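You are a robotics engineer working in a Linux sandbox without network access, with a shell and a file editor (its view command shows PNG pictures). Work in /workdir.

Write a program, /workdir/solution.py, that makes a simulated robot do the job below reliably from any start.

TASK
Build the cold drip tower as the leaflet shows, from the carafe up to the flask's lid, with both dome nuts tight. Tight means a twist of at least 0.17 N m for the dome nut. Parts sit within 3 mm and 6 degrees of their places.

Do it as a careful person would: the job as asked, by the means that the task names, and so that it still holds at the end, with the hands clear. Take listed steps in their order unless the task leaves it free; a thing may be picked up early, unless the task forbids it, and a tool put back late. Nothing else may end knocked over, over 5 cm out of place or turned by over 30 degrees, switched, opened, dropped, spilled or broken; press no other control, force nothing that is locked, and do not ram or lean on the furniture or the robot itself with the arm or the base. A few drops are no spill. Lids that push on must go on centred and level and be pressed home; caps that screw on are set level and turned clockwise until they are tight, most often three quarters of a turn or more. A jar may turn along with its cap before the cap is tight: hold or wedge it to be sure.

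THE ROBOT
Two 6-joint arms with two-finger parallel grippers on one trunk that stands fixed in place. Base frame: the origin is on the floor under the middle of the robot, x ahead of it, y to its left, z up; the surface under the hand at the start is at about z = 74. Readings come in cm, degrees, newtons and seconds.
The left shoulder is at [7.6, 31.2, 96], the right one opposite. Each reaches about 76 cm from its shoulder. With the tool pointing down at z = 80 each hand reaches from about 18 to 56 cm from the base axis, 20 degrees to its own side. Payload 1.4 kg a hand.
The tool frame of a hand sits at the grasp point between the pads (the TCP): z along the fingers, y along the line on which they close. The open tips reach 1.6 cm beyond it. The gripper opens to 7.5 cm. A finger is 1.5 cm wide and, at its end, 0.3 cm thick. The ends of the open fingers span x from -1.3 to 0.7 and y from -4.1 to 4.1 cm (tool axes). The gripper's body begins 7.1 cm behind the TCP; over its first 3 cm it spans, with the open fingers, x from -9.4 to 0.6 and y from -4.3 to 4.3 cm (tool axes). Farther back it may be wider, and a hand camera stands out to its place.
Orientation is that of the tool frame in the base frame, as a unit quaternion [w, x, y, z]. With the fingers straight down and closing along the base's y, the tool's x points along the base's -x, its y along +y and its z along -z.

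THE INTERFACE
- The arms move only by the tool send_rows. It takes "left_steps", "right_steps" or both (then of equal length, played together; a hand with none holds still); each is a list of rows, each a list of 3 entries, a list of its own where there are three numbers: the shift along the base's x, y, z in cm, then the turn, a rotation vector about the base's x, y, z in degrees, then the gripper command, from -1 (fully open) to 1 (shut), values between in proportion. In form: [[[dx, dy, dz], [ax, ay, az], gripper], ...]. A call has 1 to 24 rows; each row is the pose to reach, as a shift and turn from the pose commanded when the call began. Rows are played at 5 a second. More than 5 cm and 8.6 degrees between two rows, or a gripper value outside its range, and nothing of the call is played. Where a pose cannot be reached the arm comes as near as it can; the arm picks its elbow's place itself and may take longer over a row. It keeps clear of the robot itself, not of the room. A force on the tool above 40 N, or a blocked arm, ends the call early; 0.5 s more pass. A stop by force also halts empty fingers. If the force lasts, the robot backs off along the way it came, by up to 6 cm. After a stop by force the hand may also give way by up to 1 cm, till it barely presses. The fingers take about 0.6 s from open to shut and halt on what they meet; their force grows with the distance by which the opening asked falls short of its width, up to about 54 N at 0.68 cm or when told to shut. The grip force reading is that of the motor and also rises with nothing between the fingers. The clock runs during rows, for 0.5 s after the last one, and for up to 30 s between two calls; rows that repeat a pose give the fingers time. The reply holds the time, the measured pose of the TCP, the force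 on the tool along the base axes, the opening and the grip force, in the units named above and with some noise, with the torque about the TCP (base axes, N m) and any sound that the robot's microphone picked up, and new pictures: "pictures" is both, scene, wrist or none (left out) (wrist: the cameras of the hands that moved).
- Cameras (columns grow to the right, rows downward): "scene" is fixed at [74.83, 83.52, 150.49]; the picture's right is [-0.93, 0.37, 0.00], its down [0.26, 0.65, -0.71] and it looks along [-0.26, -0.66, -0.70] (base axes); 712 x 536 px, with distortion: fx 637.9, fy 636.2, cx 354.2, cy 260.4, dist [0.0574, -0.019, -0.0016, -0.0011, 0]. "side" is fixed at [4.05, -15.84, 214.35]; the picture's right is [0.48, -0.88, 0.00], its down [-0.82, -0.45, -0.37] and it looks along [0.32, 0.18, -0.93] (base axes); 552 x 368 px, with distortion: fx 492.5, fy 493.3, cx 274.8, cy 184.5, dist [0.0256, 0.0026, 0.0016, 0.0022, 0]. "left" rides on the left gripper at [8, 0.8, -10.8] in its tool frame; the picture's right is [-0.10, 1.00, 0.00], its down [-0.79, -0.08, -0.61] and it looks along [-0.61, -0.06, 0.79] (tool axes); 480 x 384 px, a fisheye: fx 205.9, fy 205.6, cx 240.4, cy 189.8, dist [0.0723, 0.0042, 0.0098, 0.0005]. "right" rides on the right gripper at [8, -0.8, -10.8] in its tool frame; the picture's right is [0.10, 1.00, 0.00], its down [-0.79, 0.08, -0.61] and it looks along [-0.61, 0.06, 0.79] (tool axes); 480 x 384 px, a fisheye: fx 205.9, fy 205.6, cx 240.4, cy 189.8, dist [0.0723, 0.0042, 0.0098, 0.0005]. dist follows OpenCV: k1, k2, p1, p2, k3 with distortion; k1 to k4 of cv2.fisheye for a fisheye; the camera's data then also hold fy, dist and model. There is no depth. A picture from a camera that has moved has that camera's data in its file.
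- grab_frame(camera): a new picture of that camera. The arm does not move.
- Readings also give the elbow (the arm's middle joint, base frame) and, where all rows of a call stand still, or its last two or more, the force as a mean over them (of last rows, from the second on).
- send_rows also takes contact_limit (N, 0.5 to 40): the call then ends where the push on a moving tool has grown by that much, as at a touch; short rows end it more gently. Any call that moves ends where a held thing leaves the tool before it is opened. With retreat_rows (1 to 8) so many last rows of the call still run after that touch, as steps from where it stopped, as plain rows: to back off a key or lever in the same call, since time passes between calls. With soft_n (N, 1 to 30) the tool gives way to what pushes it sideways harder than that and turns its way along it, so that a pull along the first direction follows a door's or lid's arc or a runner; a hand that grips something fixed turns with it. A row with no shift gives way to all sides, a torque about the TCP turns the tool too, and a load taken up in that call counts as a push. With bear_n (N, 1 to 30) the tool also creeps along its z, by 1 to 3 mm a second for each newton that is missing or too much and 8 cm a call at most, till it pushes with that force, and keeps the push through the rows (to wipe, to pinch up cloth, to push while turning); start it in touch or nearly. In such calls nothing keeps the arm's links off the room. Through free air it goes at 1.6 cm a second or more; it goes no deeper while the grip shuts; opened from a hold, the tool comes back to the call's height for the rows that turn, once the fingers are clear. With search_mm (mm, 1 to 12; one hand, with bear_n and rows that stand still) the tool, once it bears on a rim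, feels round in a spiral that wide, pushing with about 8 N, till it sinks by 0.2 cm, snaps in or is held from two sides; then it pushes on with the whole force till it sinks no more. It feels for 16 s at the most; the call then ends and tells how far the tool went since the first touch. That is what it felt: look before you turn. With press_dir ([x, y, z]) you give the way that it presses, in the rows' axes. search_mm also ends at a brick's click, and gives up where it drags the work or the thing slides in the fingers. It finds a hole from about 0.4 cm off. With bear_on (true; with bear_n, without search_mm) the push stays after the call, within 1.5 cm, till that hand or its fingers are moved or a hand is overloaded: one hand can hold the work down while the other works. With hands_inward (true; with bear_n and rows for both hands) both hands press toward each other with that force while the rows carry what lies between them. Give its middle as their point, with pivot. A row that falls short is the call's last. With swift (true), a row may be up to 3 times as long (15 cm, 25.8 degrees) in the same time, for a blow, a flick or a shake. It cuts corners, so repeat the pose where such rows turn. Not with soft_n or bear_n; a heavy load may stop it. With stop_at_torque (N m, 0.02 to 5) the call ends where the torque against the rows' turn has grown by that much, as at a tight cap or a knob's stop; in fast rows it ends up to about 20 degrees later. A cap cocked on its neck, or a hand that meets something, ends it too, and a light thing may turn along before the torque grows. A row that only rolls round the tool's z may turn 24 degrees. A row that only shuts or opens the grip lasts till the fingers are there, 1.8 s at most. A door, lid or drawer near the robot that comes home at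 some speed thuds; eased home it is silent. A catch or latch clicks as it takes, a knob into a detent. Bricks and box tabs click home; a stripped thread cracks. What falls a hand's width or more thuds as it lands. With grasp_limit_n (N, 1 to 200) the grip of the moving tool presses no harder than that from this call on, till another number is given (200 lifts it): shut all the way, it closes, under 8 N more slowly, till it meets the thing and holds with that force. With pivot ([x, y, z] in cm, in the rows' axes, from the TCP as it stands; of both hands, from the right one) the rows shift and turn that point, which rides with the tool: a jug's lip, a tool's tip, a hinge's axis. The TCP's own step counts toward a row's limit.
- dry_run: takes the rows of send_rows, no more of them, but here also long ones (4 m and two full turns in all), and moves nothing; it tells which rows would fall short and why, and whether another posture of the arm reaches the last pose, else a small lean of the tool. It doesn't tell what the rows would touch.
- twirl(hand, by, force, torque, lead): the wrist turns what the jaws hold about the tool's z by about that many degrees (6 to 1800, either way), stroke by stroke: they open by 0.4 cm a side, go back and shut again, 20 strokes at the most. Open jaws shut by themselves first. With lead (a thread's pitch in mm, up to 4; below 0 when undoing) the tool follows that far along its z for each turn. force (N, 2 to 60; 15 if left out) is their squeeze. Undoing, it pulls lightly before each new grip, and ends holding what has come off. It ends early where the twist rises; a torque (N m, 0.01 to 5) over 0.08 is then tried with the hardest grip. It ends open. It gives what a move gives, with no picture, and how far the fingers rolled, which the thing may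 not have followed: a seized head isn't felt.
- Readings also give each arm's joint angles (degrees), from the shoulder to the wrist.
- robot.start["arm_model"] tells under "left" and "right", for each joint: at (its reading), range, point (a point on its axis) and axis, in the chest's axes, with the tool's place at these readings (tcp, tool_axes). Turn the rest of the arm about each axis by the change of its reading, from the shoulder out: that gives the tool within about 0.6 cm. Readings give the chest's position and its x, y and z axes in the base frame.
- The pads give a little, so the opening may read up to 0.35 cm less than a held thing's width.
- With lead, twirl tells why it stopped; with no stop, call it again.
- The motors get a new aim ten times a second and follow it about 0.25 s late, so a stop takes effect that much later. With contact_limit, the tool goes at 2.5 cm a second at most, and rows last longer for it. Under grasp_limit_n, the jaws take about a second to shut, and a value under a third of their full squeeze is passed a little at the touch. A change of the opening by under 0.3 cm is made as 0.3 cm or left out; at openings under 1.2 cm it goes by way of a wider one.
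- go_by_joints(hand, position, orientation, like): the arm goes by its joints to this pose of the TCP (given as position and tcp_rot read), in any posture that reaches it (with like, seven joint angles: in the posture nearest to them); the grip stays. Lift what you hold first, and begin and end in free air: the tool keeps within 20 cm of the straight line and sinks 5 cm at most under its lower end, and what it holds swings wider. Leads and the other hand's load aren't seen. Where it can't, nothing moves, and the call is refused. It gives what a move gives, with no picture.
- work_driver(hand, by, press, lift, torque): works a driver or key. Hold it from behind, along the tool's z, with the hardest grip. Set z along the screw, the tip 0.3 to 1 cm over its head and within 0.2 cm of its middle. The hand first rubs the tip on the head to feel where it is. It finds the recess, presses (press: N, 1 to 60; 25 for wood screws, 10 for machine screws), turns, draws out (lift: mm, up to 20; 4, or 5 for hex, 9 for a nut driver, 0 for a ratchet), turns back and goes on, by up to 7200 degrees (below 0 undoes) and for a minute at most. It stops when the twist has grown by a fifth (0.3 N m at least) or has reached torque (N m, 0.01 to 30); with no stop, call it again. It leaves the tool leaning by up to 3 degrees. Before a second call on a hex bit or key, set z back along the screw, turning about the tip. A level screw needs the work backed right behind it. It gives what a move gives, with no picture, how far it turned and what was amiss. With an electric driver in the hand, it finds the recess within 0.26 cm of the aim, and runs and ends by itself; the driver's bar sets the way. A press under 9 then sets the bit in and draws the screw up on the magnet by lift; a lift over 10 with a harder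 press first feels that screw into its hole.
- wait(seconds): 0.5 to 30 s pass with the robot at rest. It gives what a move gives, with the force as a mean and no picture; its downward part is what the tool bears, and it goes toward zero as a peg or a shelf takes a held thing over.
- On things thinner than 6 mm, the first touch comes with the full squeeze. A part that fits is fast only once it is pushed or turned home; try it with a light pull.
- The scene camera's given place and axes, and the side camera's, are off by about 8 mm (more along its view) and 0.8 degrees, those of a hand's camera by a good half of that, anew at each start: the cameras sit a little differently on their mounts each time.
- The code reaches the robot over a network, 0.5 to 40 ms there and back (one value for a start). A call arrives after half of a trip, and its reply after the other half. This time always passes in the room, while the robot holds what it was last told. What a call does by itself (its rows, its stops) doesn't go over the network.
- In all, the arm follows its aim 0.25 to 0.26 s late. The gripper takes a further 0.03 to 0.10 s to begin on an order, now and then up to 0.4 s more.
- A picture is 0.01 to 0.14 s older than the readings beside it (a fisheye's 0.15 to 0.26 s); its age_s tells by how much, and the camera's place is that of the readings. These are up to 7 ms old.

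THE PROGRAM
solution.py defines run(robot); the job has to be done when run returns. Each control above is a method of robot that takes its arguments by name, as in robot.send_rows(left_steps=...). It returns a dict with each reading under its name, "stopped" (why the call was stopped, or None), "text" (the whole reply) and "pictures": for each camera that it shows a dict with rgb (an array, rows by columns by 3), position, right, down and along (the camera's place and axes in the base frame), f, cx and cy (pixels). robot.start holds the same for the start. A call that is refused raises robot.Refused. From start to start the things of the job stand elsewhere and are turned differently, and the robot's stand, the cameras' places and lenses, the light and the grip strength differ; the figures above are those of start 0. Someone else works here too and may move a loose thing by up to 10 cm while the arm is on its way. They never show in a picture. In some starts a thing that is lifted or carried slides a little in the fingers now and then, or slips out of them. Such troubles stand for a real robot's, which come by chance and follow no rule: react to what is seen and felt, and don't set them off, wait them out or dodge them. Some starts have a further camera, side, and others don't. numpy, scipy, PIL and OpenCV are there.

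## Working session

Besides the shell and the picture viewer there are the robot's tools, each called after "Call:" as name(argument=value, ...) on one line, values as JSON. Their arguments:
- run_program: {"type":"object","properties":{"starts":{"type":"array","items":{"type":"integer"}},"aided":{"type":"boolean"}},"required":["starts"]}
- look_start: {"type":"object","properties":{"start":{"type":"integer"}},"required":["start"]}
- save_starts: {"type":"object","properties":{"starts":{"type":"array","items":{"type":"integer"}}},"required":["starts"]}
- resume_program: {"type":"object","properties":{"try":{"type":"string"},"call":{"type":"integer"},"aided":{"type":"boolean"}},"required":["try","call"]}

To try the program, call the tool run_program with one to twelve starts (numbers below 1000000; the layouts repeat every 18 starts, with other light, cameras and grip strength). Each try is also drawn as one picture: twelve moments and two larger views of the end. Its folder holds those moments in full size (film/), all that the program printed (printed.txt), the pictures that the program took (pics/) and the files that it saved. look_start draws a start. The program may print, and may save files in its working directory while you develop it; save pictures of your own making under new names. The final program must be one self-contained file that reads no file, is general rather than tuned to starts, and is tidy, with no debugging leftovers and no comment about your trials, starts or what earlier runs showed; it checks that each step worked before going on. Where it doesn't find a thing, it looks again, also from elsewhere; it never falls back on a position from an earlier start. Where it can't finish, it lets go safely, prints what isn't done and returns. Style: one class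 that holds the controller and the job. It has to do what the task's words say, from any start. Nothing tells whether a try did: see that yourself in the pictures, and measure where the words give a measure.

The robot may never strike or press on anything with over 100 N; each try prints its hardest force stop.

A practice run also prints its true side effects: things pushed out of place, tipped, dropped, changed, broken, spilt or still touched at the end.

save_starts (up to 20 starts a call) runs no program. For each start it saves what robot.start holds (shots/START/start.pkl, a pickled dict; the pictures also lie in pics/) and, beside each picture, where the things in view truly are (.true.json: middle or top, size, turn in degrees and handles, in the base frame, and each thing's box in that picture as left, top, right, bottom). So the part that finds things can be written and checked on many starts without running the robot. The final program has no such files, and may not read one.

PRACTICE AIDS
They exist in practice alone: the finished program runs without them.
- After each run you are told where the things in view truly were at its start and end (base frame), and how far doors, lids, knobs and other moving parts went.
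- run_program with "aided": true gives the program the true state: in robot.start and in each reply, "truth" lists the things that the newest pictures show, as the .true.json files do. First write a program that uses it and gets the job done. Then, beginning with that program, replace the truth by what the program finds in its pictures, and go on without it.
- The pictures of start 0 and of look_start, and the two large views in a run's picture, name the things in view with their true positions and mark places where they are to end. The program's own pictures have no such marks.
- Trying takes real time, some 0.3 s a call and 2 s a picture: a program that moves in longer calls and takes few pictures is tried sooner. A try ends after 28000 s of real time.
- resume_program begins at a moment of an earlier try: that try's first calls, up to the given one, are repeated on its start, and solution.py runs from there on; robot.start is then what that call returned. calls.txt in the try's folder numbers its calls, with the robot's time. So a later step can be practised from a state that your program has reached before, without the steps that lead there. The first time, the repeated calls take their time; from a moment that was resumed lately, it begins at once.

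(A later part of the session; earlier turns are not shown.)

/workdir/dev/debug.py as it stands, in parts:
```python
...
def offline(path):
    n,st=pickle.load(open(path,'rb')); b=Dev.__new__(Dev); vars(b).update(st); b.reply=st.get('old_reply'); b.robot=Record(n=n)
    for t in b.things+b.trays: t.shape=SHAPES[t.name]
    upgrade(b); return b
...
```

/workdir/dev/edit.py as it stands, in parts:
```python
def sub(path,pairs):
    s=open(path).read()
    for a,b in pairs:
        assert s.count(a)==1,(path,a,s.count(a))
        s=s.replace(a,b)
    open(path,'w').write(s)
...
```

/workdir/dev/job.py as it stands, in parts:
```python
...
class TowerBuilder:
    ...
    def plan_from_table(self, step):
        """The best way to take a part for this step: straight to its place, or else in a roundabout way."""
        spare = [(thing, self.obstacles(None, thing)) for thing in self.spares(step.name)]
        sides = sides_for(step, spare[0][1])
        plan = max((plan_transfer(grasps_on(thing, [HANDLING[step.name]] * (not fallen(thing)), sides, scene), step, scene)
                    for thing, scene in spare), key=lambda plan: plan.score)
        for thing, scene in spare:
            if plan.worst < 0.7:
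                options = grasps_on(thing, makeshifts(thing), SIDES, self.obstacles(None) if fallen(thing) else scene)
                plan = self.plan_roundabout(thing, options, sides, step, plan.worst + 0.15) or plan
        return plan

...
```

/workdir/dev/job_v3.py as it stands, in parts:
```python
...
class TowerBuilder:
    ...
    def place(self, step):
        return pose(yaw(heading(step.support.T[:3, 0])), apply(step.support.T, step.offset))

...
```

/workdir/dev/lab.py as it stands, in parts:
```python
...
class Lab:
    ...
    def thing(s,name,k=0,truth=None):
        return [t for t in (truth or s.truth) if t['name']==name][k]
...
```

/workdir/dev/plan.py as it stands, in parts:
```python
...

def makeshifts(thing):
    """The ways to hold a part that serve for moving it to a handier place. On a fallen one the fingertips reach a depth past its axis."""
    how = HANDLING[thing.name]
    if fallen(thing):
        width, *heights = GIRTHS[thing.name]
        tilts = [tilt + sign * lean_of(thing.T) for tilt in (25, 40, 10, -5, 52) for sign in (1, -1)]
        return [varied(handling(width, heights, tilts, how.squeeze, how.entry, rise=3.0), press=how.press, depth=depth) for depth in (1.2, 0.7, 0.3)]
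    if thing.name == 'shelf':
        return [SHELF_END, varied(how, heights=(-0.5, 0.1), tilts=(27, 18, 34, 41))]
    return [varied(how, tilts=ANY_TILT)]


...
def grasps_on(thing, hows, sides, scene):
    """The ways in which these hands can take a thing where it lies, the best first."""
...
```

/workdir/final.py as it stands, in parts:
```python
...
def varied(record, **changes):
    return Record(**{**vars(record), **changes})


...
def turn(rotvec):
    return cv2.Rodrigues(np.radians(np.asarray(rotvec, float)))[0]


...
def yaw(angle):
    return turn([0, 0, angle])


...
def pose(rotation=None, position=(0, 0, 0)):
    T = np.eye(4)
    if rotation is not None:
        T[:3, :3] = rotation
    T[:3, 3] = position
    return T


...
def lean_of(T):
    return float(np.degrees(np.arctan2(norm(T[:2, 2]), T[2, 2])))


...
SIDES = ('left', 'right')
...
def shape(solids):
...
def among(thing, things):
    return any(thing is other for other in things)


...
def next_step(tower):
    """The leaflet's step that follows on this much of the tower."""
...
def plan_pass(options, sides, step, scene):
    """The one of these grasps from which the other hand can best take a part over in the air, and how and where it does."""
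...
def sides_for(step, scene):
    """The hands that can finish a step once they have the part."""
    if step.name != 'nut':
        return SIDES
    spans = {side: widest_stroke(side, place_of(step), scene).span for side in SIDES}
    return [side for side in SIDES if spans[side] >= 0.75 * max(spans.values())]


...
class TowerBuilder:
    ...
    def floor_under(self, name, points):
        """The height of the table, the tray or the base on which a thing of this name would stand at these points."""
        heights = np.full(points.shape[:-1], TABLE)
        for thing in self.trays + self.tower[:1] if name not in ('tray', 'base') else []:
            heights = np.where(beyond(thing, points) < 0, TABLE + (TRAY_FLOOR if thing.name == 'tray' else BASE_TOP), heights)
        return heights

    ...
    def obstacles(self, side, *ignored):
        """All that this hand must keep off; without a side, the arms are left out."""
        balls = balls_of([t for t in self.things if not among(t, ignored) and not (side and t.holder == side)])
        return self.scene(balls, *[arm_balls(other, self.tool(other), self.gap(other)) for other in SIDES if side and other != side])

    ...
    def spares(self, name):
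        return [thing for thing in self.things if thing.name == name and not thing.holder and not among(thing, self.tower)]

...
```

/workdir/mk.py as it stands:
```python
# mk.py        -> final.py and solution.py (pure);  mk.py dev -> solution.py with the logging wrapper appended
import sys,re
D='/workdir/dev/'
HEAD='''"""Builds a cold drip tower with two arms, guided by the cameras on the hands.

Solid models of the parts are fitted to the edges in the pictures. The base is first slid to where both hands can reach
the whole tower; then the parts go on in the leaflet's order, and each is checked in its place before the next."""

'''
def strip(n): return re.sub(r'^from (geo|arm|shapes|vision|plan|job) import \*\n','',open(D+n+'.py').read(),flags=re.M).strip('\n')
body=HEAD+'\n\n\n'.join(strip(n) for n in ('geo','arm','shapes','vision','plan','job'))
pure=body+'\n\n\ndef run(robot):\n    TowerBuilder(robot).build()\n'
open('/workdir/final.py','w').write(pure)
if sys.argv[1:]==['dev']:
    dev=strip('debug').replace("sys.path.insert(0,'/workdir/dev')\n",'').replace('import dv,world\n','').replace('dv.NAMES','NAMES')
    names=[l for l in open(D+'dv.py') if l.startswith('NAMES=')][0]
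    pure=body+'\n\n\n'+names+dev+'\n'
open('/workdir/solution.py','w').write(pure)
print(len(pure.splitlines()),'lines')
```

```bash
cd /workdir; sed -n 330,650p dev/plan.py; cat dev/o10.py
```

```text
def best_pose(side, candidates, stations_of, scene):
    """The most comfortable of these tool poses, with a liking for those that point away from the shoulder."""
    best = -9.0, None
    aside = [abs(wrap(azimuth_of(T) - heading(T[:3, 3] - SHOULDERS[side]))) / 90 + abs(T[2, 1]) for T in candidates]
    for k in np.argsort(aside):
        if aside[k] < 1.2 and 3 - aside[k] > best[0]:
            score = ease(side, stations_of(candidates[k]), scene)
            score -= aside[k] * np.clip(score - 1, 0.1, 1)
            best = max(best, (score, candidates[k]), key=lambda pair: pair[0])
    return best


def seat_pose(side, thing, how, grip, step, scene):
    """The best pose of the tool that puts a thing, which it holds at this grip, in its place."""
    candidates = [place_of(step) @ spin @ inverse(grip) for spin in (SPINS if thing.shape.round else SPINS[::24])]
    return best_pose(side, candidates, lambda T: seat_stations(thing, how, T, step), scene)


def grasps_on(thing, hows, sides, scene):
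    """The ways in which these hands can take a thing where it lies, the best first."""
    options = []
    for how, side in itertools.product(hows, sides):
        across = max(abs(heading(thing.T[:3, 3] - SHOULDERS[side])) - 40, 0) / 50
        for (rank, tilt), (level, height) in itertools.product(enumerate(how.tilts), enumerate(how.heights)):
            grasps = [thing.T @ spin @ grasp_frame(how, height, tilt) for spin in (SPINS[::24] if how is SHELF_END else SPINS)]
            for choice in [grasps] if thing.shape.round else [[T] for T in grasps]:
                picking, T = best_pose(side, choice, lambda T: pick_stations(thing, how, T), scene)
                if picking > 0:
                    options.append(Record(thing=thing, how=how, side=side, grasp=inverse(thing.T) @ T,
                                          picking=min(picking, trust(how, height, tilt)), dislike=0.1 * rank + 0.4 * level + across))
    return sorted(options, key=lambda option: option.dislike - min(option.picking, 2))


def plan_transfer(options, step, scene):
    """The one of these grasps that best suits both the thing where it lies and its place."""
    best = Record(score=-9.0, worst=-9.0)
    for option in options:
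        if min(option.picking, 2) - option.dislike > best.score:
            seating, _ = seat_pose(option.side, option.thing, option.how, inverse(option.grasp), step, scene)
            worst = min(option.picking, seating)
            score = min(worst, 2) + 0.1 * max(option.picking, seating) - 0.3 - option.dislike * np.clip(worst, 0.2, 1)
            if score > best.score:
                best = Record(score=score, worst=worst, aside=None, meeting=None, **vars(option))
    return best


def known_table(trays):
    """The corners of what is table for certain: no nearer than the trays, and no farther out."""
    corners = np.vstack([apply(tray.T, tray.shape.outer.corners) for tray in trays])
    return corners[:, :2].min(0), np.array([np.inf, corners[:, 1].max()])


def inset(points, table):
    """How far all these points keep within the edges of the known table."""
    return min((points[..., :2] - table[0]).min(), (table[1] - points[..., :2]).min())


def spots_for(thing, others, trays, holders):
    """Free places, some way apart, where a part can stand for a while, the handiest first."""
    points = balls_of(others)[:, :3]
    if thing.name in ('valve', 'flask'):
        return [home for name, home in holders if name == thing.name]
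    if thing.name == 'shelf':
        spots = [tray_frame(trays[1]) @ pose(yaw(90 + angle), [x, 0, RIB_TOP]) for x in RIB_PAIRS for angle in (0, 12, -12, 24, -24)]
    else:
        points, table, spots = np.vstack([points, ridges_of(trays, holders)[:, :3]]), known_table(trays), []
        for cell in table_cells((24, -44), (66, 54), 1.5):
            on_tray = min(beyond(tray, cell) for tray in trays) < 0
            if on_tray or inset(thing.shape.outer.corners + cell - [2, 0, 0], table) > 0:
                spots.append(pose(None, cell + on_tray * TRAY_FLOOR * UP))
    gaps = [beyond(body(thing.name, T), points).min() for T in spots]
    costs = [norm((T[:2, 3] - [42, 0]) * [1, 0.3]) - 2 * min(gap, 5) for T, gap in zip(spots, gaps)]
    chosen = []
    for k in np.argsort(costs, kind='stable'):
        if gaps[k] > 1.5 and all(thing.name == 'shelf' or pose_distance(spots[k], T) > 3.5 for T in chosen):
            chosen.append(spots[k])
    return chosen


def steps_aside(name, spots, leans):
    return [step_aside(name, spot, lean) for lean in leans for spot in spots[:100]]


def meeting_place(holds, scene):
    """A pose over the table, low and little leaned, for a part that each hand has at its (pose in the part's frame, gap) pairs."""
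    random, places = np.random.default_rng(2), []
    side = next(iter(holds))
    for *point, swerve, tilt, roll in random.uniform([28, -28, TABLE + 12, -70, 0, -100], [54, 38, TABLE + 48, 70, 100, 100], (6000, 6)):
        place = pose(tool_axes(heading(point - SHOULDERS[side]) + swerve, tilt, roll), point) @ inverse(holds[side][0][0])
        joints = {hand: posture(hand, place @ stations[0][0]) for hand, stations in holds.items()}
        if all(arm and arm.margin > 15 for arm in joints.values()):
            wrists = sum(np.abs(arm.angles[3:]).sum() for arm in joints.values())
            overhang = max(EDGE_GAP - inset(place[:3, 3], scene.table), 0)
            places.append((point[2] + lean_of(place) / 4 + wrists / 12 + 3 * overhang, place, joints))
    for _, place, joints in sorted(places, key=lambda entry: entry[0])[:300]:
        balls = {hand: np.vstack([scene.balls, np.c_[link_balls(joints[OTHER[hand]])]]) + [0, 0, 0, 3] for hand in holds}
        if all(ease(hand, [(place @ T, gap) for T, gap in holds[hand]], varied(scene, balls=balls[hand])) > 2 for hand in holds):
            return place
    return None


def parting(T):
    """The pose to which a hand draws back along its fingers."""
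    return T @ pose(None, [0, 0, -8])


def plan_pass(options, sides, step, scene):
    """The one of these grasps from which the other hand can best take a part over in the air, and how and where it does."""
    how, thing, passes = HANDLING[step.name], body(step.name, np.eye(4)), []

    @lru_cache(maxsize=None)
    def seating(side, tilt, height, spin):
        comfort, _ = seat_pose(side, thing, how, inverse(SPINS[spin] @ grasp_frame(how, height, tilt)), step, scene)
        return max(comfort if side in sides else 0, 0.3 * thing.shape.round)

    for option in options:
        giver, taker = option.side, OTHER[option.side]
        for (rank, tilt), height, spin in itertools.product(enumerate(how.tilts), how.heights, range(0, len(SPINS), 2)):
            worst = min(option.picking, trust(how, height, tilt), seating(taker, tilt, height, spin * (not thing.shape.round)))
            grasp = SPINS[spin] @ grasp_frame(how, height, tilt)
            holds = {taker: [(T, how.opened) for T in (grasp, raised(grasp, 2), standoff(thing, grasp), parting(standoff(thing, grasp)))],
                     giver: [(option.grasp, option.how.width), (option.grasp, option.how.released), (parting(option.grasp), option.how.released)]}
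            pairs = [(hold, holds[giver][0]) for hold in holds[taker][:3]] + [((grasp, how.width), hold) for hold in holds[giver][:2]]
            for a, b in pairs:
                worst = worst if worst < 0.25 else min(worst, hands_apart((taker, *a), (giver, *b)))
            if worst >= 0.25:
                passes.append((worst - 0.05 * rank - 0.2 * option.dislike, worst, option, grasp, holds))
    for _, worst, option, grasp, holds in sorted(passes, key=lambda entry: -entry[0])[:24:2]:
        place = meeting_place(holds, scene)
        if place is not None:
            return Record(worst=min(worst, 0.8), aside=None, meeting=Record(place=place, grasp=grasp), **vars(option))
    return Record(worst=-9.0)


def plan_relay(options, spots, sides, step, scene):
    """The grasp and the spot by which a part gets to where it can be taken for its step."""
    best, tries = Record(worst=0.0, aside=None), 0
    for aside in steps_aside(step.name, spots, (0, 12, -8, 24) if step.name == 'shelf' else (0,)):
        first = plan_transfer(options[:12], aside, scene)
        if first.worst > best.worst + 0.1:
            thing = body(step.name, aside.support.T)
            onward = plan_transfer(grasps_on(thing, [HANDLING[step.name]], sides, scene), step, scene).worst
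            if onward < min(first.worst, 0.5) and step.name == 'shelf' and tries < 3:
                onward = max(onward, plan_pass(grasps_on(thing, [SHELF_END], SIDES, scene)[:4], sides, step, scene).worst - 0.2)
            best = max(best, varied(first, worst=min(first.worst, onward), aside=aside), key=lambda plan: plan.worst)
            tries += 1
        if best.worst > 1 or tries == 12:
            break
    return best


def plan_rake(shelf, tray, scene):
    """The hand, its pose with the shut fingertips in a shelf's hole, and the pull that draws the hole nearer, between the ribs or beside them."""
    side, hole = nearer_side(shelf.T[:3, 3]), apply(shelf.T, 0.55 * UP)
    x, y, _ = apply(inverse(tray_frame(tray)), hole)
    pull = tray_frame(tray)[:3, :3] @ [min(RIB_PAIRS[1] - 1.5 - x, -3.5), 2 * RIB_SPAN * np.sign(y) * (abs(y) > 8.5) - y, 0]
    pull *= min(8 / norm(pull), 1)
    poses = [fingertips_at(hole, heading(hole - SHOULDERS[side]), tilt) for tilt in range(36, 60)]
    scores = [min(ease(side, [(A, 0) for A in (T, raised(T, 3.5), shifted(T, pull))], scene), 1) for T in poses]
    return Record(side=side, T=poses[np.argmax(scores)], pull=pull) if max(scores) > 0.3 and x > RIB_PAIRS[1] - 4 else None


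def turning_pose(place, azimuth, tilt):
    return pose(yaw(azimuth), place[:3, 3]) @ grasp_frame(HANDLING['nut'], HANDLING['nut'].heights[0], tilt)


def swing_poses(side, place, begin, end):
    """The poses by which a hand swings round a nut from one (azimuth, tilt) to another, paced by its fastest joint."""
    way = np.linspace(begin, end, 25)
    joints = [posture(side, reachable(side, turning_pose(place, *pair), 1)) for pair in way]
    paces = [np.abs(b.angles - a.angles).max() if a and b else 0 for a, b in zip(joints, joints[1:])]
    travel = np.cumsum([0, *np.maximum(paces, norm(way[1] - way[0]) + 1e-6)])
    marks = travel[-1] * easing(1 + int(travel[-1] / 13))
    return [turning_pose(place, *(np.interp(mark, travel, column) for column in way.T)) for mark in marks]


def free_swing(side, place, tilt, azimuths, scene):
    """Those of these azimuths, from the first on, through which the hand can swing round a nut."""
    def free(azimuth):
        return ease(side, [(raised(turning_pose(place, azimuth, tilt), h), HANDLING['nut'].opened) for h in (0.3, 0.9)], scene) > 1.3

    return list(itertools.takewhile(free, azimuths))


def widest_stroke(side, place, scene):
    """The tilt at which the hand can swing farthest round a nut, and the azimuths at which that swing begins and ends."""
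    bearing, strokes = heading(place[:3, 3] - SHOULDERS[side]), [Record(tilt=36, first=0, last=0, span=0)]
    for tilt, bias in itertools.product((36, 44, 52, 28), (0, 30, -30)):
        ends = [free_swing(side, place, tilt, bearing + np.arange(bias, sign * 71, sign * 5), scene) for sign in (1, -1)]
        strokes += [Record(tilt=tilt, first=ends[0][-1], last=ends[1][-1], span=int(ends[0][-1] - ends[1][-1]))] if ends[0] else []
    return max(strokes, key=lambda stroke: stroke.span)


def pressing_pose(side, point, gap, force, scene):
    """The best pose of the tool in which its fingertips can bear down on a point with this force, and its comfort."""
    def comfort(T):
        free = ease(side, [(T, gap), (raised(T, 2.5), gap)], scene)
        joints = free > 0 and posture(side, leaning_on(side, T, -force * UP))
        return min(free, joints.margin / (2 * MARGIN_NEEDED), 1.5) if joints else -9.0

    bearing = heading(point - SHOULDERS[side])
    T = max((fingertips_at(point, bearing + swerve, tilt) for tilt in range(24, 56, 5) for swerve in (0, 15, -15)), key=comfort)
    return comfort(T), T


def sides_for(step, scene):
    """The hands that can finish a step once they have the part."""
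    if step.name != 'nut':
        return SIDES
    spans = {side: widest_stroke(side, place_of(step), scene).span for side in SIDES}
    return [side for side in SIDES if spans[side] >= 0.75 * max(spans.values())]


# ---------------------------------------------------------------- where the tower is built


def site_comfort(site, parts, scene_of, to_beat=-9.0):
    """How comfortable the worst step of the leaflet is with the base at this site."""
    tower, worst = [body('base', site)], 1.5
    while len(tower) <= len(LEAFLET) and worst > to_beat:
        step = next_step(tower)
        thing = min((part for part in parts if part.name == step.name), key=lambda part: norm(part.T[:3, 3] - SHOULDERS['right']))
        parts = [part for part in parts if part is not thing]
        scene, place, how = scene_of(balls_of(tower + parts)), place_of(step), HANDLING[thing.name]
        side, best = nearer_side(thing.T[:3, 3]), -9.0
        if thing.name == 'nut':
            span, side = max((widest_stroke(side, place, scene).span, side) for side in SIDES)
            worst = min(worst, span / 100)
        if thing.name == 'seal':
            worst = min(worst, pressing_pose(side, place[:3, 3] + thing.shape.height * UP, 3.0, HARDEST_PRESS, scene)[0])
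        for (rank, tilt), spin in itertools.product(enumerate(how.tilts), SPINS[:1] if thing.shape.round else SPINS[:24:3]):
            most = min(worst, 1.5 - 0.15 * rank, trust(how, how.heights[0], tilt))
            if best < most:
                grip = inverse(spin @ grasp_frame(how, how.heights[0], tilt))
                best = max(best, min(seat_pose(side, thing, how, grip, step, scene)[0], most))
        if best > to_beat and beyond(tower[0], apply(thing.T, thing.shape.outer.corners)).min() < 8:
            direct = plan_transfer(grasps_on(thing, [how], SIDES, scene), step, scene).worst + 0.2
            relays = grasps_on(thing, makeshifts(thing), SIDES, scene) if direct < best else []
            best = min(best, max([direct] + [0.8 * min(option.picking, 1) for option in relays]))
        worst = min(worst, best)
        tower.append(body(thing.name, place))
    return worst


def sites_for(base, parts, trays, ridges):
    """Distinct places for the base that keep clear of the other things all the way there, the handiest first."""
    loose = balls_of(parts)[:, :3]
    points, table, sites, given = np.vstack([loose, ridges[:, :3]]), known_table(trays), [], []
    for cell, angle in itertools.product(table_cells((35, -6), (50, 15), 0.75), range(-90, 90, 10)):
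        rotation = wrap(angle - heading(base.T[:3, 0]), 180)
        site = pose(yaw(rotation) @ base.T[:3, :3], cell)
        gap = inset(apply(site, base.shape.outer.corners) + [0.8, 0, 0], table) > 0 and beyond(body('base', site), points).min()
        if gap > 1.2:
            reach = max(norm((cell - SHOULDERS['right'])[:2]) - 48.5, 0)
            cost = np.hypot(cell[0] - 41 + 3 * abs(site[0, 0]), (cell[1] - 2) / 1.5) + reach + abs(rotation) / 20 - min(gap, 5)
            sites.append((cost, site))
    for _, site in sorted(sites, key=lambda pair: pair[0]):
        if all(pose_distance(site, T) > 1.4 for T in given):
            given.append(site)
            if all(beyond(body('base', T), loose).min() > 1.0 for T in steps_between(base.T, site, 3, 10)):
                yield site


def rod_pose(side, site, hold):
    """The tool's pose on a rod of the base at this site."""
    foot = apply(site, [hold.rod * ROD_SPAN, 0, 0])
    return pose(yaw(heading(foot - SHOULDERS[side]) + hold.swerve), foot) @ pose(tool_axes(0, hold.tilt), [0.4, 0, hold.height])


def lifting(side, T, share=1.0):
    """The command at which an arm takes this share of its lift on a rod; one that leads too far would count as blocked."""
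    lead = norm(leaning_on(side, T, BASE_LIFT * UP)[:3, 3] - T[:3, 3])
    return leaning_on(side, T, share * BASE_LIFT * min(LONGEST_LEAD / lead, 1) * UP)


def plan_slide(base, site, scene):
    """How both hands can hold the rods to slide the base to this site, or None."""
    sites = [base.T, twisted(base.T, twist_between(base.T, site) / 2), site]

    def comfort(side, hold, other=None):
        worst = 3.0
        for k, T in enumerate(sites):
            tool, balls = rod_pose(side, T, hold), [scene.balls, balls_of([body('base', T)])]
            balls += [arm_balls(OTHER[side], rod_pose(OTHER[side], T, other), ROD_OPENING)] if other else []
            stations = [(tool, ROD_OPENING)] + [(backed(tool, 4), ROD_OPENING)] * (k != 1)
            worst = min(worst, ease(side, stations, varied(scene, balls=np.vstack(balls))))
            joints = worst > 0 and posture(side, lifting(side, raised(tool, 1)))
            if not joints:
                return -9.0
            worst = min(worst, joints.margin / MARGIN_NEEDED)
        return worst - hold.height / 25 - abs(hold.swerve) / 100

    best = 0.0, None
    for rod in (1, -1):
        options = {}
        for side, sign in OUTWARD.items():
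            holds = [Record(rod=rod * sign, height=height, tilt=tilt, swerve=swerve)
                     for height, tilt, swerve in itertools.product((11, 17, 22), (56, 64, 72, 80), (0, 20, -20, 40, -40))]
            options[side] = sorted(((comfort(side, hold), hold) for hold in holds), key=lambda pair: -pair[0])[:12]
        for (a, left), (b, right) in itertools.product(*options.values()):
            if min(a, b) > best[0]:
                score = min(comfort('left', left, right), comfort('right', right, left))
                best = max(best, (score, dict(left=left, right=right)), key=lambda pair: pair[0])
    return best[1]


def choose_site(base, parts, trays, scene_of):
    """A better site for the base and the holds that take it there, or None if it is best left where it stands."""
    comfort, choice = site_comfort(base.T, parts, scene_of), None
    for site in itertools.islice(sites_for(base, parts, trays, scene_of().balls), 40 * (comfort < 0.75)):
        to_beat = max(comfort + 0.1, 0)
        better = site_comfort(site, parts, scene_of, to_beat)
        holds = better > to_beat and plan_slide(base, site, scene_of(balls_of(parts)))
        if holds:
            comfort, choice = better, (site, holds)
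        if comfort > 0.95:
            break
    return choice
# feasibility of plans for a nut dropped upright (or lying) at random places
from o1 import *
rs=np.random.default_rng(int(sys.argv[1])); n=0; bad=0
for path in sys.argv[3:]:
    b=offline('/workdir/runs/'+path+'.pkl'); step=next_step(b.tower); nut=b.spares(step.name)[0]
    b.things=[t for t in b.things if not among(t,b.spares(step.name)[1:])]; home=nut.T[:3,3].copy(); low,high=known_table(b.trays); out=[]
    for k in range(6):
        while 1:
            p=np.r_[home[:2]+rs.uniform([-4,-6],[8,16]),0]
            if p[0]<low[0]+0.5 or min(abs(beyond(t,p+[0,0,74])) for t in b.trays)<1.4 or abs(beyond(b.tower[0],p+[0,0,74]))<1.3: continue
            p[2]=b.floor_under('nut',p); nut.T=pose(None,p)
            if sys.argv[2]=='lie': nut.T=pose(yaw(rs.uniform(0,360))@turn([0,90,0]),p+[0,0,1.2])
            if not any(overlap(nut,o) for o in b.things if o is not nut and o.name!='base'): break
        t=time.time(); pl=b.plan_from_table(step); out.append('%.1f%s'%(pl.worst,'' if pl.worst<=0 else 'a' if pl.aside else 'm' if pl.meeting else '')+('' if pl.worst>0 else str(p)))
    print(path,'edge %.0f'%low[0],'base',b.tower[0].T[:2,3],*out,flush=True)
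```

```bash
cd /workdir; ls runs | tail -14; ls runs/059_start121 | head -50 | tr '\n' ' '; cat dev/o1.py | head -20; cat dev/edit.py; grep -n "nut" dev/shapes.py
```

```text
056_start79
057_start79
058_start67
059_start121
059_start123
059_start125
059_start126
059_start127
059_start129
059_start131
059_start133
059_start134
059_start135
059_start137
calls.txt f000.pkl f001.pkl f002.pkl f003.pkl f004.pkl f005.pkl f006.pkl f007.pkl f008.pkl f009.pkl f010.pkl f011.pkl f012.pkl f013.pkl f014.pkl f015.pkl f016.pkl f017.pkl f018.pkl f019.pkl f020.pkl f021.pkl f022.pkl f023.pkl f024.pkl f025.pkl f026.pkl f027.pkl f028.pkl f029.pkl f030.pkl f031.pkl f032.pkl f033.pkl f034.pkl f035.pkl f036.pkl f037.pkl f038.pkl f039.pkl f040.pkl f041.pkl f042.pkl f043.pkl f044.pkl f045.pkl f046.pkl f047.pkl f048.pkl import os; os.environ['OMP_NUM_THREADS']=os.environ['OPENBLAS_NUM_THREADS']='1'
from debug import *
import sys
def desc(p):
    if p.worst<=0: return f'NONE {p.worst:.2f}'
    T=p.thing.T@p.grasp
    return f'{p.side} az {azimuth_of(T):.0f} tilt {180-lean_of(T):.0f} depth {p.how.depth} worst {p.worst:.2f} picking {p.picking:.2f} '+('END ' if p.how is SHELF_END else '')+(f'aside {p.aside.support.T[:3,3]} {p.aside.leans[1]}' if p.aside else '')+(f'meet {p.meeting.place[:3,3]} lean {lean_of(p.meeting.place):.0f}' if p.meeting else '')
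if __name__=='__main__':
  for path in sys.argv[1:]:
    b=offline('/workdir/runs/'+path+'.pkl')
    step=next_step(b.tower); t=time.time()
    p=b.plan_from_table(step)
    print(path,step.name,[x.T[:3,3] for x in b.things if x.name==step.name and not among(x,b.tower)],desc(p),'%.1fs'%(time.time()-t))
def sub(path,pairs):
    s=open(path).read()
    for a,b in pairs:
        assert s.count(a)==1,(path,a,s.count(a))
        s=s.replace(a,b)
    open(path,'w').write(s)
def swap(path,start,end,new):
    s=open(path).read(); assert s.count(start)==1,(start,s.count(start)); i=s.index(start); j=s.index(end,i+1)
    open(path,'w').write(s[:i]+new+s[j:])
7:    walnut=(0.17, -0.05, 0.07, 0.09, 3.2, 4.6), brass=(0.14, -0.58, 0.16, 0.21, 3.2, 5.2), steel=(-0.05, 0.1, 0.07, 0.1, 3.5, 5.5),
97:    base=shape([slab(11, 6.5, 0, 0.3, BASE_TOP, 'walnut', spacing=2, shadowed=True), bore(3.0, BASE_TOP, 'walnut')] + [
101:    shelf=shape([slab(9.5, 2.89, 1.17, 0, 1.2, 'walnut'), bore(2.1, 1.2, 'walnut')] + [bore(0.5, 1.2, 'walnut', at) for at in RODS]),
112:    nut=shape(lathe('brass', (1.2, 0), (1.2, 1.15), (1.04, 1.72), (0.85, 2.02), (0.33, 2.37))),
120:               seal=(73, 180), lid=(144,), valve=(38, 90, 180), nut=(90, 180))
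```

```bash
cd /workdir/dev; cp plan.py plan_pre60.py; cp job.py job_pre60.py; ls ../runs/059_start121/state* | tr '\n' ' '; ls ../runs/059_start123/state_9* ../runs/059_start125/state_9* ../runs/059_start126/state_9* ../runs/059_start127/state_9*
cat > e8.py <<'EOF'
from edit import *
sub('plan.py',[
("""def makeshifts(thing):
    \"\"\"The ways to hold a part that serve for moving it to a handier place. On a fallen one the fingertips reach a depth past its axis.\"\"\"
""","""def makeshifts(thing, cramped=False):
    \"\"\"The ways to hold a part that serve for moving it to a handier place. On a fallen one the fingertips reach a depth past its axis.

    Where the part stands cramped, the fingers open less and take it higher up.\"\"\"
    if cramped and thing.shape.round:
        return [varied(how, opened=min(how.opened, how.width + 1.0), heights=[height + 0.4 * (not how.depth) for height in how.heights])
                for how in makeshifts(thing)]
"""),
])
sub('job.py',[
("""        for thing, scene in spare:
            if plan.worst < 0.7:
                options = grasps_on(thing, makeshifts(thing), SIDES,""","""        for cramped, (thing, scene) in itertools.product((False, True), spare):
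            if plan.worst < (0.1 if cramped else 0.7):
                options = grasps_on(thing, makeshifts(thing, cramped), SIDES,"""),
])
EOF
python3 e8.py
S="059_start121/state_9 059_start123/state_9 059_start125/state_9 059_start126/state_9 059_start127/state_9"
ls ../runs/059_start121/state_9*
```

```text
../runs/059_start121/state_0.pkl ../runs/059_start121/state_1.pkl ../runs/059_start121/state_10.pkl ../runs/059_start121/state_11.pkl ../runs/059_start121/state_12.pkl ../runs/059_start121/state_13.pkl ../runs/059_start121/state_14.pkl ../runs/059_start121/state_15.pkl ../runs/059_start121/state_2.pkl ../runs/059_start121/state_3.pkl ../runs/059_start121/state_4.pkl ../runs/059_start121/state_5.pkl ../runs/059_start121/state_6.pkl ../runs/059_start121/state_7.pkl ../runs/059_start121/state_8.pkl ../runs/059_start121/state_9.pkl ../runs/059_start121/state_survey.pkl ../runs/059_start123/state_9.pkl
../runs/059_start125/state_9.pkl
../runs/059_start126/state_9.pkl
../runs/059_start127/state_9.pkl
../runs/059_start121/state_9.pkl
```

```bash
cd /workdir/dev; S="059_start121/state_9 059_start123/state_9 059_start125/state_9 059_start126/state_9 059_start127/state_9"; (timeout 550 python3 o10.py 1 up $S 059_start129/state_9 059_start131/state_9 059_start133/state_9 059_start134/state_9 059_start135/state_9 > /tmp/up.txt 2>&1 &) ; timeout 550 python3 o10.py 1 lie $S 059_start129/state_9 > /tmp/lie.txt 2>&1; cat /tmp/up.txt /tmp/lie.txt
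```

```text
059_start121/state_9 edge 38 base [44.78  8.8 ] 2.1 2.1 1.5a 2.3 2.1 1.2
059_start123/state_9 edge 18 base [36.82 11.72] 2.0 1.7a 2.2a 1.8 0.3a 2.1
059_start125/state_9 edge 38 base [43.75 -1.81] 1.1a 1.1a 1.1a 1.1a 1.1a 1.1a
059_start126/state_9 edge 33 base [40.2  5.9] 2.3 -9.0[42.83  1.21 76.15] 1.1 2.2 1.5 1.2
059_start127/state_9 edge 28 base [38.12  6.14] 2.0 1.8 1.3a 1.3a 1.3a 1.3a
059_start129/state_9 edge 38 base [43.95  1.56] 2.2 1.8a 2.0a 1.5 1.9a 0.8a
059_start131/state_9 edge 17 base [38.57  6.94] 1.8 1.2a 2.3 2.1 2.3 0.3
059_start133/state_9 edge 39 base [46.17  2.41] 2.1 1.9a 2.1a 1.2a 2.0 1.7a
059_start134/state_9 edge 22 base [40.96  4.65] 2.3 2.3 0.2a 0.3a 1.2a 1.6
059_start135/state_9 edge 23 base [38.61  4.63] 2.3 0.7 1.6 1.7 1.3 1.7
059_start121/state_9 edge 38 base [44.78  8.8 ] 0.5m 0.4m 0.5m 0.6m 0.5m 0.5m
059_start123/state_9 edge 18 base [36.82 11.72] -9.0[ 28.6  -11.17  74.4 ] -9.0[31.36  3.82 74.  ] 0.5m -9.0[20.98 -3.62 74.  ] -9.0[26.95  2.84 74.  ] -9.0[25.94 -7.23 74.4 ]
059_start125/state_9 edge 38 base [43.75 -1.81] 0.6m 0.6m -9.0[ 44.48 -29.84  74.4 ] -9.0[ 40.65 -28.76  74.4 ] 0.5m 0.5m
059_start126/state_9 edge 33 base [40.2  5.9] -9.0[42.23  3.46 76.15] -9.0[38.36  1.94 76.15] -9.0[ 39.64 -17.2   74.4 ] -9.0[43.6   0.45 76.15] -9.0[ 40.49 -12.34  74.4 ] 0.5m
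059_start127/state_9 edge 28 base [38.12  6.14] 0.5m 0.5m -9.0[ 33.94 -21.54  74.4 ] 0.5m 0.5m 0.5m
059_start129/state_9 edge 38 base [43.95  1.56] 0.3m -9.0[ 47.9  -12.01  74.  ] 0.4m -9.0[ 48.82 -11.38  74.  ] 0.5m 0.5m
```

```bash
cd /workdir/dev; cat > o11.py <<'EOF'
from o1 import *
rs=np.random.default_rng(1)
for path,ps in (('059_start123/state_9',[(28.6,-11.17),(31.36,3.82),(26.95,2.84)]),('059_start125/state_9',[(44.48,-29.84),(40.65,-28.76)]),('059_start126/state_9',[(39.64,-17.2),(40.49,-12.34)]),('059_start129/state_9',[(47.9,-12.01)])):
    b=offline('/workdir/runs/'+path+'.pkl'); step=next_step(b.tower); nut=b.spares(step.name)[0]
    b.things=[t for t in b.things if not among(t,b.spares(step.name)[1:])]
    for p in ps:
      for yw in (0,60,120,180,240,300):
        q=np.r_[p,0.]; q[2]=b.floor_under('nut',q); nut.T=pose(yaw(yw)@turn([0,90,0]),q+[0,0,1.2])
        o=grasps_on(nut,makeshifts(nut),SIDES,b.obstacles(None))
        sc=b.obstacles(None,nut); sides=sides_for(step,sc)
        pp=plan_pass(o[:16],sides,step,sc).worst if o else None
        print(path,p,yw,sides,len(o),[(x.side[0],round(x.picking,1),x.how.depth,int(180-lean_of(x.grasp))) for x in o[:3]],pp,flush=True)
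EOF
timeout 500 python3 o11.py
```

```text
059_start123/state_9 (28.6, -11.17) 0 ['left'] 0 [] None
059_start123/state_9 (28.6, -11.17) 60 ['left'] 19 [('r', np.float64(1.4), 0.7, 114), ('r', 1.4, 0.7, 99), ('r', 1.4, 0.7, 85)] 0.5312638643750681
059_start123/state_9 (28.6, -11.17) 120 ['left'] 0 [] None
059_start123/state_9 (28.6, -11.17) 180 ['left'] 0 [] None
059_start123/state_9 (28.6, -11.17) 240 ['left'] 18 [('r', np.float64(1.4), 0.7, 64), ('r', 1.4, 0.7, 79), ('l', np.float64(1.2), 0.7, 115)] 0.4567113332124751
059_start123/state_9 (28.6, -11.17) 300 ['left'] 13 [('r', np.float64(1.0), 0.7, 64), ('r', np.float64(1.0), 0.7, 99), ('r', 0.6, 0.3, 64)] 0.4567113332124816
059_start123/state_9 (31.36, 3.82) 0 ['left'] 2 [('l', 0.6, 0.3, 85), ('l', np.float64(0.3), 0.3, 99)] -9.0
059_start123/state_9 (31.36, 3.82) 60 ['left'] 0 [] None
059_start123/state_9 (31.36, 3.82) 120 ['left'] 0 [] None
059_start123/state_9 (31.36, 3.82) 180 ['left'] 2 [('l', 0.6, 0.3, 95), ('l', np.float64(0.3), 0.3, 80)] 0.3
059_start123/state_9 (31.36, 3.82) 240 ['left'] 1 [('r', 0.6, 0.3, 50)] -9.0
059_start123/state_9 (31.36, 3.82) 300 ['left'] 1 [('r', np.float64(0.3), 0.3, 50)] -9.0
059_start123/state_9 (26.95, 2.84) 0 ['left'] 1 [('l', 0.6, 0.3, 85)] -9.0
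059_start123/state_9 (26.95, 2.84) 60 ['left'] 1 [('r', 0.6, 0.3, 130)] -9.0
059_start123/state_9 (26.95, 2.84) 120 ['left'] 4 [('r', 0.6, 0.3, 130), ('l', 0.6, 0.3, 80), ('l', 0.6, 0.3, 95)] 0.5312638643750773
059_start123/state_9 (26.95, 2.84) 180 ['left'] 1 [('l', np.float64(0.3), 0.3, 95)] 0.29087204108678766
059_start123/state_9 (26.95, 2.84) 240 ['left'] 3 [('r', 0.6, 0.3, 64), ('r', 0.6, 0.3, 50), ('l', np.float64(0.1), 0.3, 85)] -9.0
059_start123/state_9 (26.95, 2.84) 300 ['left'] 5 [('l', 0.6, 0.3, 99), ('r', 0.6, 0.3, 50), ('l', np.float64(0.1), 0.3, 114)] -9.0
059_start125/state_9 (44.48, -29.84) 0 ['left'] 0 [] None
059_start125/state_9 (44.48, -29.84) 60 ['left'] 0 [] None
059_start125/state_9 (44.48, -29.84) 120 ['left'] 9 [('r', np.float64(1.1), 0.7, 64), ('r', np.float64(0.9), 0.7, 50), ('r', np.float64(1.0), 0.7, 80)] -9.0
059_start125/state_9 (44.48, -29.84) 180 ['left'] 1 [('r', np.float64(0.3), 0.3, 38)] -9.0
059_start125/state_9 (44.48, -29.84) 240 ['left'] 0 [] None
059_start125/state_9 (44.48, -29.84) 300 ['left'] 6 [('r', np.float64(0.8), 0.7, 114), ('r', np.float64(0.9), 0.7, 130), ('r', 0.6, 0.3, 114)] 0.5312638643750677
059_start125/state_9 (40.65, -28.76) 0 ['left'] 9 [('r', 1.4, 0.7, 115), ('r', 1.4, 0.7, 99), ('r', np.float64(0.9), 0.7, 130)] 0.5312638643750673
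059_start125/state_9 (40.65, -28.76) 60 ['left'] 7 [('r', 0.6, 0.3, 114), ('r', 0.6, 0.3, 130), ('r', np.float64(0.9), 0.7, 85)] 0.4983384740346519
059_start125/state_9 (40.65, -28.76) 120 ['left'] 10 [('r', 0.6, 0.3, 65), ('r', np.float64(0.5), 0.7, 64), ('r', 0.6, 0.3, 50)] 0.6324451228142268
059_start125/state_9 (40.65, -28.76) 180 ['left'] 9 [('r', 1.4, 0.7, 64), ('r', 1.4, 0.7, 79), ('r', np.float64(0.9), 0.7, 50)] 0.4567113332124805
059_start125/state_9 (40.65, -28.76) 240 ['left'] 9 [('r', 0.6, 0.3, 64), ('r', 0.6, 0.3, 50), ('r', np.float64(0.3), 0.7, 64)] 0.4567113332124903
059_start125/state_9 (40.65, -28.76) 300 ['left'] 7 [('r', 0.6, 0.3, 114), ('r', 0.6, 0.3, 130), ('r', 0.6, 0.3, 99)] 0.29279135942935103
059_start126/state_9 (39.64, -17.2) 0 ['left', 'right'] 0 [] None
059_start126/state_9 (39.64, -17.2) 60 ['left', 'right'] 0 [] None
059_start126/state_9 (39.64, -17.2) 120 ['left', 'right'] 16 [('r', 0.6, 0.3, 64), ('r', np.float64(0.5), 0.7, 64), ('r', np.float64(0.9), 0.7, 85)] -9.0
059_start126/state_9 (39.64, -17.2) 180 ['left', 'right'] 0 [] None
059_start126/state_9 (39.64, -17.2) 240 ['left', 'right'] 0 [] None
059_start126/state_9 (39.64, -17.2) 300 ['left', 'right'] 7 [('r', 0.6, 0.3, 130), ('r', np.float64(0.3), 0.7, 130), ('l', np.float64(0.4), 0.7, 130)] 0.5312638643750728
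059_start126/state_9 (40.49, -12.34) 0 ['left', 'right'] 14 [('r', np.float64(1.3), 0.7, 115), ('r', np.float64(0.9), 0.7, 130), ('r', 0.6, 0.3, 115)] 0.5312638643750673
059_start126/state_9 (40.49, -12.34) 60 ['left', 'right'] 5 [('r', np.float64(0.8), 0.7, 114), ('r', np.float64(0.9), 0.7, 130), ('r', 0.6, 0.3, 114)] -9.0
059_start126/state_9 (40.49, -12.34) 120 ['left', 'right'] 8 [('r', np.float64(0.8), 0.7, 130), ('r', 0.6, 0.3, 114), ('r', 0.6, 0.3, 130)] 0.4983384740346227
059_start126/state_9 (40.49, -12.34) 180 ['left', 'right'] 14 [('r', np.float64(1.3), 0.7, 64), ('l', np.float64(1.2), 0.7, 64), ('r', np.float64(1.1), 0.7, 79)] 0.5184717168395203
059_start126/state_9 (40.49, -12.34) 240 ['left', 'right'] 5 [('r', np.float64(1.1), 0.7, 64), ('r', 0.6, 0.3, 65), ('r', 0.6, 0.3, 79)] -9.0
059_start126/state_9 (40.49, -12.34) 300 ['left', 'right'] 11 [('r', np.float64(1.0), 0.7, 64), ('r', np.float64(0.8), 0.7, 114), ('r', np.float64(1.0), 0.7, 99)] -9.0
059_start129/state_9 (47.9, -12.01) 0 ['left'] 0 [] None
059_start129/state_9 (47.9, -12.01) 60 ['left'] 0 [] None
059_start129/state_9 (47.9, -12.01) 120 ['left'] 1 [('r', 0.6, 0.3, 130)] -9.0
059_start129/state_9 (47.9, -12.01) 180 ['left'] 0 [] None
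059_start129/state_9 (47.9, -12.01) 240 ['left'] 0 [] None
059_start129/state_9 (47.9, -12.01) 300 ['left'] 1 [('r', 0.6, 0.3, 50)] -9.0
```

```bash
cd /workdir; python3 mk.py; python3 - <<'EOF'
import ast,re,collections
s=open('final.py').read(); t=ast.parse(s)
words=collections.Counter(re.findall(r'[A-Za-z_]\w*',s))
for n in ast.walk(t):
    names=[]
    if isinstance(n,(ast.FunctionDef,ast.ClassDef)): names=[n.name]+[a.arg for a in getattr(getattr(n,'args',None),'args',[])]
    elif isinstance(n,ast.Name) and isinstance(n.ctx,ast.Store): names=[n.id]
    elif isinstance(n,(ast.Import,ast.ImportFrom)): names=[(a.asname or a.name) for a in n.names]
    for x in names:
        if words[x]<2: print('unused',x,n.lineno)
# unused locals
for f in ast.walk(t):
    if isinstance(f,ast.FunctionDef):
        st={n.id for n in ast.walk(f) if isinstance(n,ast.Name) and isinstance(n.ctx,ast.Store)}|{a.arg for a in f.args.args}
        ld={n.id for n in ast.walk(f) if isinstance(n,ast.Name) and isinstance(n.ctx,ast.Load)}
        for x in st-ld-{'_','self'}: print('local',f.name,x)
print(max(map(len,s.splitlines())),sum(len(l)>140 for l in s.splitlines()),sum(len(l)>120 for l in s.splitlines()))
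print([n.name for n in t.body if isinstance(n,ast.ClassDef)])
EOF
grep -n "^import\|^from\|open(\|truth\|pickle" final.py; grep -n "#" final.py | cut -c1-170
```

```text
2676 lines
unused run 2675
unused __init__ 1484
local seat attempt
local persist attempt
152 14 156
['TowerBuilder']
6:import itertools
7:from functools import lru_cache
8:from types import SimpleNamespace as Record
10:import cv2
11:import numpy as np
12:from scipy.spatial import ConvexHull
13:from scipy.spatial.distance import cdist
14:from scipy.spatial.transform import Rotation
16:# ---------------------------------------------------------------- poses (cm, degrees)
134:# ---------------------------------------------------------------- the arms
142:JOINT_STIFFNESS = np.array([1.4, 1.4, 1.4, 0.17, 0.17, 0.17])  # N m per degree
232:# ---------------------------------------------------------------- shapes
234:# Each material's chroma (log red/green, log blue/green, against the table's), its spread, and its range of log brightness.
344:# The pegs and cups on the trays that keep some parts upright.
347:# The tilts at which a part may come to lie when it falls.
441:# ---------------------------------------------------------------- pictures
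779:# ---------------------------------------------------------------- clearances and routes
781:# The room that each solid of a hand (tips, shanks, roots, body, camera), the arm and a held thing need for close work.
960:# ---------------------------------------------------------------- how each part is handled
988:# How wide a fallen part is where it can be taken, and at which of its heights that is.
992:# Fingers that spread in a shelf's hole hold it firmly only while they are so deep in it that their gap stays under this.
995:# The leaflet: each part, what it sits on, on which rod, and how high.
1324:# ---------------------------------------------------------------- where the tower is built
1431:# ---------------------------------------------------------------- the job
1437:# Each arm's errors: six joint offsets, a constant twist, and a twist that wanders as the arm moves.
1445:# The loose parts on each tray; those that look alike are told apart together.
1450:# Where both hands look from at first: ahead, aside, turned outward, leaned.
1453:# How steeply and from how far a camera looks down on the table, and how high its hand keeps over it.
1457:# Where a hand waits: ahead, aside, up, turned outward, leaned.
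1498:    # ------------------------------------------------------------ what is where
1599:    # ------------------------------------------------------------ looking
1816:    # ------------------------------------------------------------ moving
2011:    # ------------------------------------------------------------ picking up
2205:    # ------------------------------------------------------------ putting in place
2440:    # ------------------------------------------------------------ setting things right
2531:    # ------------------------------------------------------------ bringing the base within reach
2583:    # ------------------------------------------------------------ the whole job
```

```bash
cd /workdir; cat dev/geo.py dev/arm.py | head -230
```

```text
import itertools
from functools import lru_cache
from types import SimpleNamespace as Record

import cv2
import numpy as np
from scipy.spatial import ConvexHull
from scipy.spatial.distance import cdist
from scipy.spatial.transform import Rotation

# ---------------------------------------------------------------- poses (cm, degrees)

UP = np.array([0.0, 0.0, 1.0])


def varied(record, **changes):
    return Record(**{**vars(record), **changes})


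def unit(v):
    v = np.asarray(v, float)
    return v / (np.sqrt((v * v).sum(-1, keepdims=True)) + 1e-12)


def norm(v):
    return float(np.linalg.norm(v))


def wrap(angle, period=360.0):
    return (angle + period / 2) % period - period / 2


def turn(rotvec):
    return cv2.Rodrigues(np.radians(np.asarray(rotvec, float)))[0]


def turn_of(matrix):
    return np.degrees(Rotation.from_matrix(matrix).as_rotvec())


def yaw(angle):
    return turn([0, 0, angle])


def heading(v):
    return float(np.degrees(np.arctan2(v[1], v[0])))


def toward(angle):
    return np.array([np.cos(np.radians(angle)), np.sin(np.radians(angle)), 0.0])


def pose(rotation=None, position=(0, 0, 0)):
    T = np.eye(4)
    if rotation is not None:
        T[:3, :3] = rotation
    T[:3, 3] = position
    return T


def inverse(T):
    return np.linalg.inv(T)


def apply(T, points):
    return np.asarray(points, float) @ T[:3, :3].T + T[:3, 3]


def shifted(T, shift):
    return pose(T[:3, :3], T[:3, 3] + shift)


def raised(T, height):
    return shifted(T, height * UP)


def twisted(T, twist):
    """T shifted by twist[:3] and turned about its own origin by twist[3:]."""
    return pose(turn(twist[3:]) @ T[:3, :3], T[:3, 3] + twist[:3])


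def twist_between(A, B):
    return np.concatenate([B[:3, 3] - A[:3, 3], turn_of(B[:3, :3] @ A[:3, :3].T)])


def lever(offset):
    """The matrix that carries a twist over to a point at this offset."""
    M = np.eye(6)
    M[:3, 3:] = np.radians(np.cross(np.eye(3), offset)).T
    return M


def about(point, rotvec):
    """The motion that turns round a point."""
    R = turn(rotvec)
    return pose(R, np.asarray(point) - R @ point)


def swing(a, b):
    """The shortest rotation vector that takes direction a to direction b."""
    axis = np.cross(a, b)
    return unit(axis) * np.degrees(np.arctan2(norm(axis), np.dot(a, b)))


def lean_of(T):
    return float(np.degrees(np.arctan2(norm(T[:2, 2]), T[2, 2])))


def tool_axes(azimuth, tilt, roll=0.0):
    """Fingers that point down, leaned forward by tilt along the azimuth."""
    return yaw(azimuth) @ turn([0, -tilt, 0]) @ np.diag([-1.0, 1.0, -1.0]) @ yaw(roll)


def azimuth_of(T):
    return wrap(heading(T[:3, 1]) - 90)


def steps_between(A, B, stride, swivel):
    """Even steps from A, which is left out, to B."""
    twist = twist_between(A, B)
    count = max(1, int(np.ceil(max(norm(twist[:3]) / stride, norm(twist[3:]) / swivel))))
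    return [twisted(A, twist * k / count) for k in range(1, count + 1)]


def steps_through(poses, stride, swivel):
    return [T for A, B in zip(poses, poses[1:]) for T in steps_between(A, B, stride, swivel)]
from geo import *

# ---------------------------------------------------------------- the arms

SIDES = ('left', 'right')
OTHER = {'left': 'right', 'right': 'left'}
OUTWARD = {'left': 1, 'right': -1}
SHOULDERS = {'left': np.array([6.0, 30.0, 96.0]), 'right': np.array([6.0, -30.0, 96.0])}
SHOULDER_OFFSET, UPPER_ARM, FOREARM, ELBOW_BEND, WRIST_LINK = 2.0, 26.4, 25.23, 13.76, 7.41
WRIST_TO_TCP = np.array([4.4, 0.0, 16.65])
JOINT_STIFFNESS = np.array([1.4, 1.4, 1.4, 0.17, 0.17, 0.17])  # N m per degree
JOINT_LIMITS = np.array([[-140, 140], [-88, 118], [ELBOW_BEND + 8, 175], [-88, 88], [-88, 88], [-118, 118]])


def nearer_side(point):
    return min(SIDES, key=lambda side: norm(point - SHOULDERS[side]))


def posture(side, T):
    """The joint angles, axes and places that put the tool at T, or None out of reach.

    The margin is in degrees to the nearest joint limit; a centimetre of spare reach counts as three."""
    wrist = T[:3, 3] - T[:3, :3] @ WRIST_TO_TCP
    offset = wrist - SHOULDERS[side]
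    sweep = heading(offset)
    ahead, across = toward(sweep), toward(sweep + 90)
    z = T[:3, 2]
    pitch = np.arctan2(z @ ahead, z[2]) % (2 * np.pi)
    link = np.sin(pitch) * ahead + np.cos(pitch) * UP
    hinge = np.cos(pitch) * ahead - np.sin(pitch) * UP
    span = offset - SHOULDER_OFFSET * ahead - WRIST_LINK * link
    cosine = (span @ span - UPPER_ARM ** 2 - FOREARM ** 2) / (2 * UPPER_ARM * FOREARM)
    if abs(cosine) > 1:
        return None
    bend = np.arccos(cosine)
    lift = np.arctan2(span @ ahead, span[2]) - np.arctan2(FOREARM * np.sin(bend), UPPER_ARM + FOREARM * cosine)
    shoulder = SHOULDERS[side] + SHOULDER_OFFSET * ahead
    elbow = shoulder + UPPER_ARM * (np.sin(lift) * ahead + np.cos(lift) * UP)
    lift, bend, pitch = np.degrees([lift, bend + np.radians(ELBOW_BEND), pitch])
    angles = np.array([sweep, lift, bend, pitch - lift - bend, np.degrees(np.arcsin(z @ across)),
                       heading([hinge @ T[:3, 0], -hinge @ T[:3, 1]])])
    return Record(angles=angles, axes=np.array([UP, across, across, across, -hinge, z]),
                  places=np.array([SHOULDERS[side], shoulder, elbow, shoulder + span, wrist, wrist]),
                  margin=min((angles - JOINT_LIMITS[:, 0]).min(), (JOINT_LIMITS[:, 1] - angles).min(),
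                             3 * (UPPER_ARM + FOREARM - norm(span))))


def reachable(side, T, spare):
    """The pose T, or the nearest one with the tool leaned or drawn in that leaves the joints so many degrees to spare."""
    offset = T[:3, 3] - SHOULDERS[side]
    across = np.r_[0, 0, 0, toward(heading(offset) + 90)]
    for amount, way in itertools.product(np.arange(0, 12, 0.5), (across, -across, np.r_[-unit(offset) / 4, 0, 0, 0])):
        joints = posture(side, twisted(T, amount * way))
        if joints and joints.margin > spare:
            return twisted(T, amount * way)
    return T


def joint_rates(side, T):
    """The tool's twist per degree of each joint."""
    joints = posture(side, T)
    if joints is None:
        return joint_rates(side, shifted(T, 0.02 * (SHOULDERS[side] - T[:3, 3])))
    return np.hstack([np.radians(np.cross(joints.axes, T[:3, 3] - joints.places)), joints.axes]).T


@lru_cache(maxsize=None)
def usual_rates(side):
    return joint_rates(side, pose(tool_axes(0, 30), SHOULDERS[side] * [0, 0.6, 0] + [42, 0, 88]))


def error_rates(side, T):
    """How an arm's errors twist the true tool away from a reading T: six joint offsets, a constant and a wandering twist."""
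    rates = joint_rates(side, T)
    rates[:3] -= usual_rates(side)[:3]
    return np.hstack([rates, np.eye(6), np.eye(6)])


def give(side, T, force, torque=(0, 0, 0)):
    """The twist by which the command has to lead the soft arm for the tool to exert this force and torque."""
    rates = joint_rates(side, T)
    return rates @ (rates.T @ np.r_[np.degrees(force) / 100, torque] / JOINT_STIFFNESS)


def leaning_on(side, T, force):
    """The command at which the soft arm, held up at T, exerts this force."""
    bend = joint_rates(side, T)[:3].T @ np.degrees(force) / 100 / JOINT_STIFFNESS
    for _ in range(4):
        T = twisted(T, joint_rates(side, T) @ bend / 4)
    return T


def link_balls(joints):
    """Centres and radii of balls that cover the arm from its upper link to the wrist and the motor that stands out from it."""
    _, shoulder, elbow, knuckle, wrist, _ = joints.places
    centres = [(shoulder + elbow) / 2, elbow, *np.linspace(elbow, knuckle, 5)[1:], *(wrist + np.outer((-2, 1, 4, 7), joints.axes[4])),
               0.7 * wrist + 0.3 * knuckle + 5.5 * joints.axes[4]]
    return np.array(centres), np.array([5.0, 6.0, 4.5, 4.0, 4.0, 4.5, 4.0, 4.2, 3.7, 3.7, 3.2])
```

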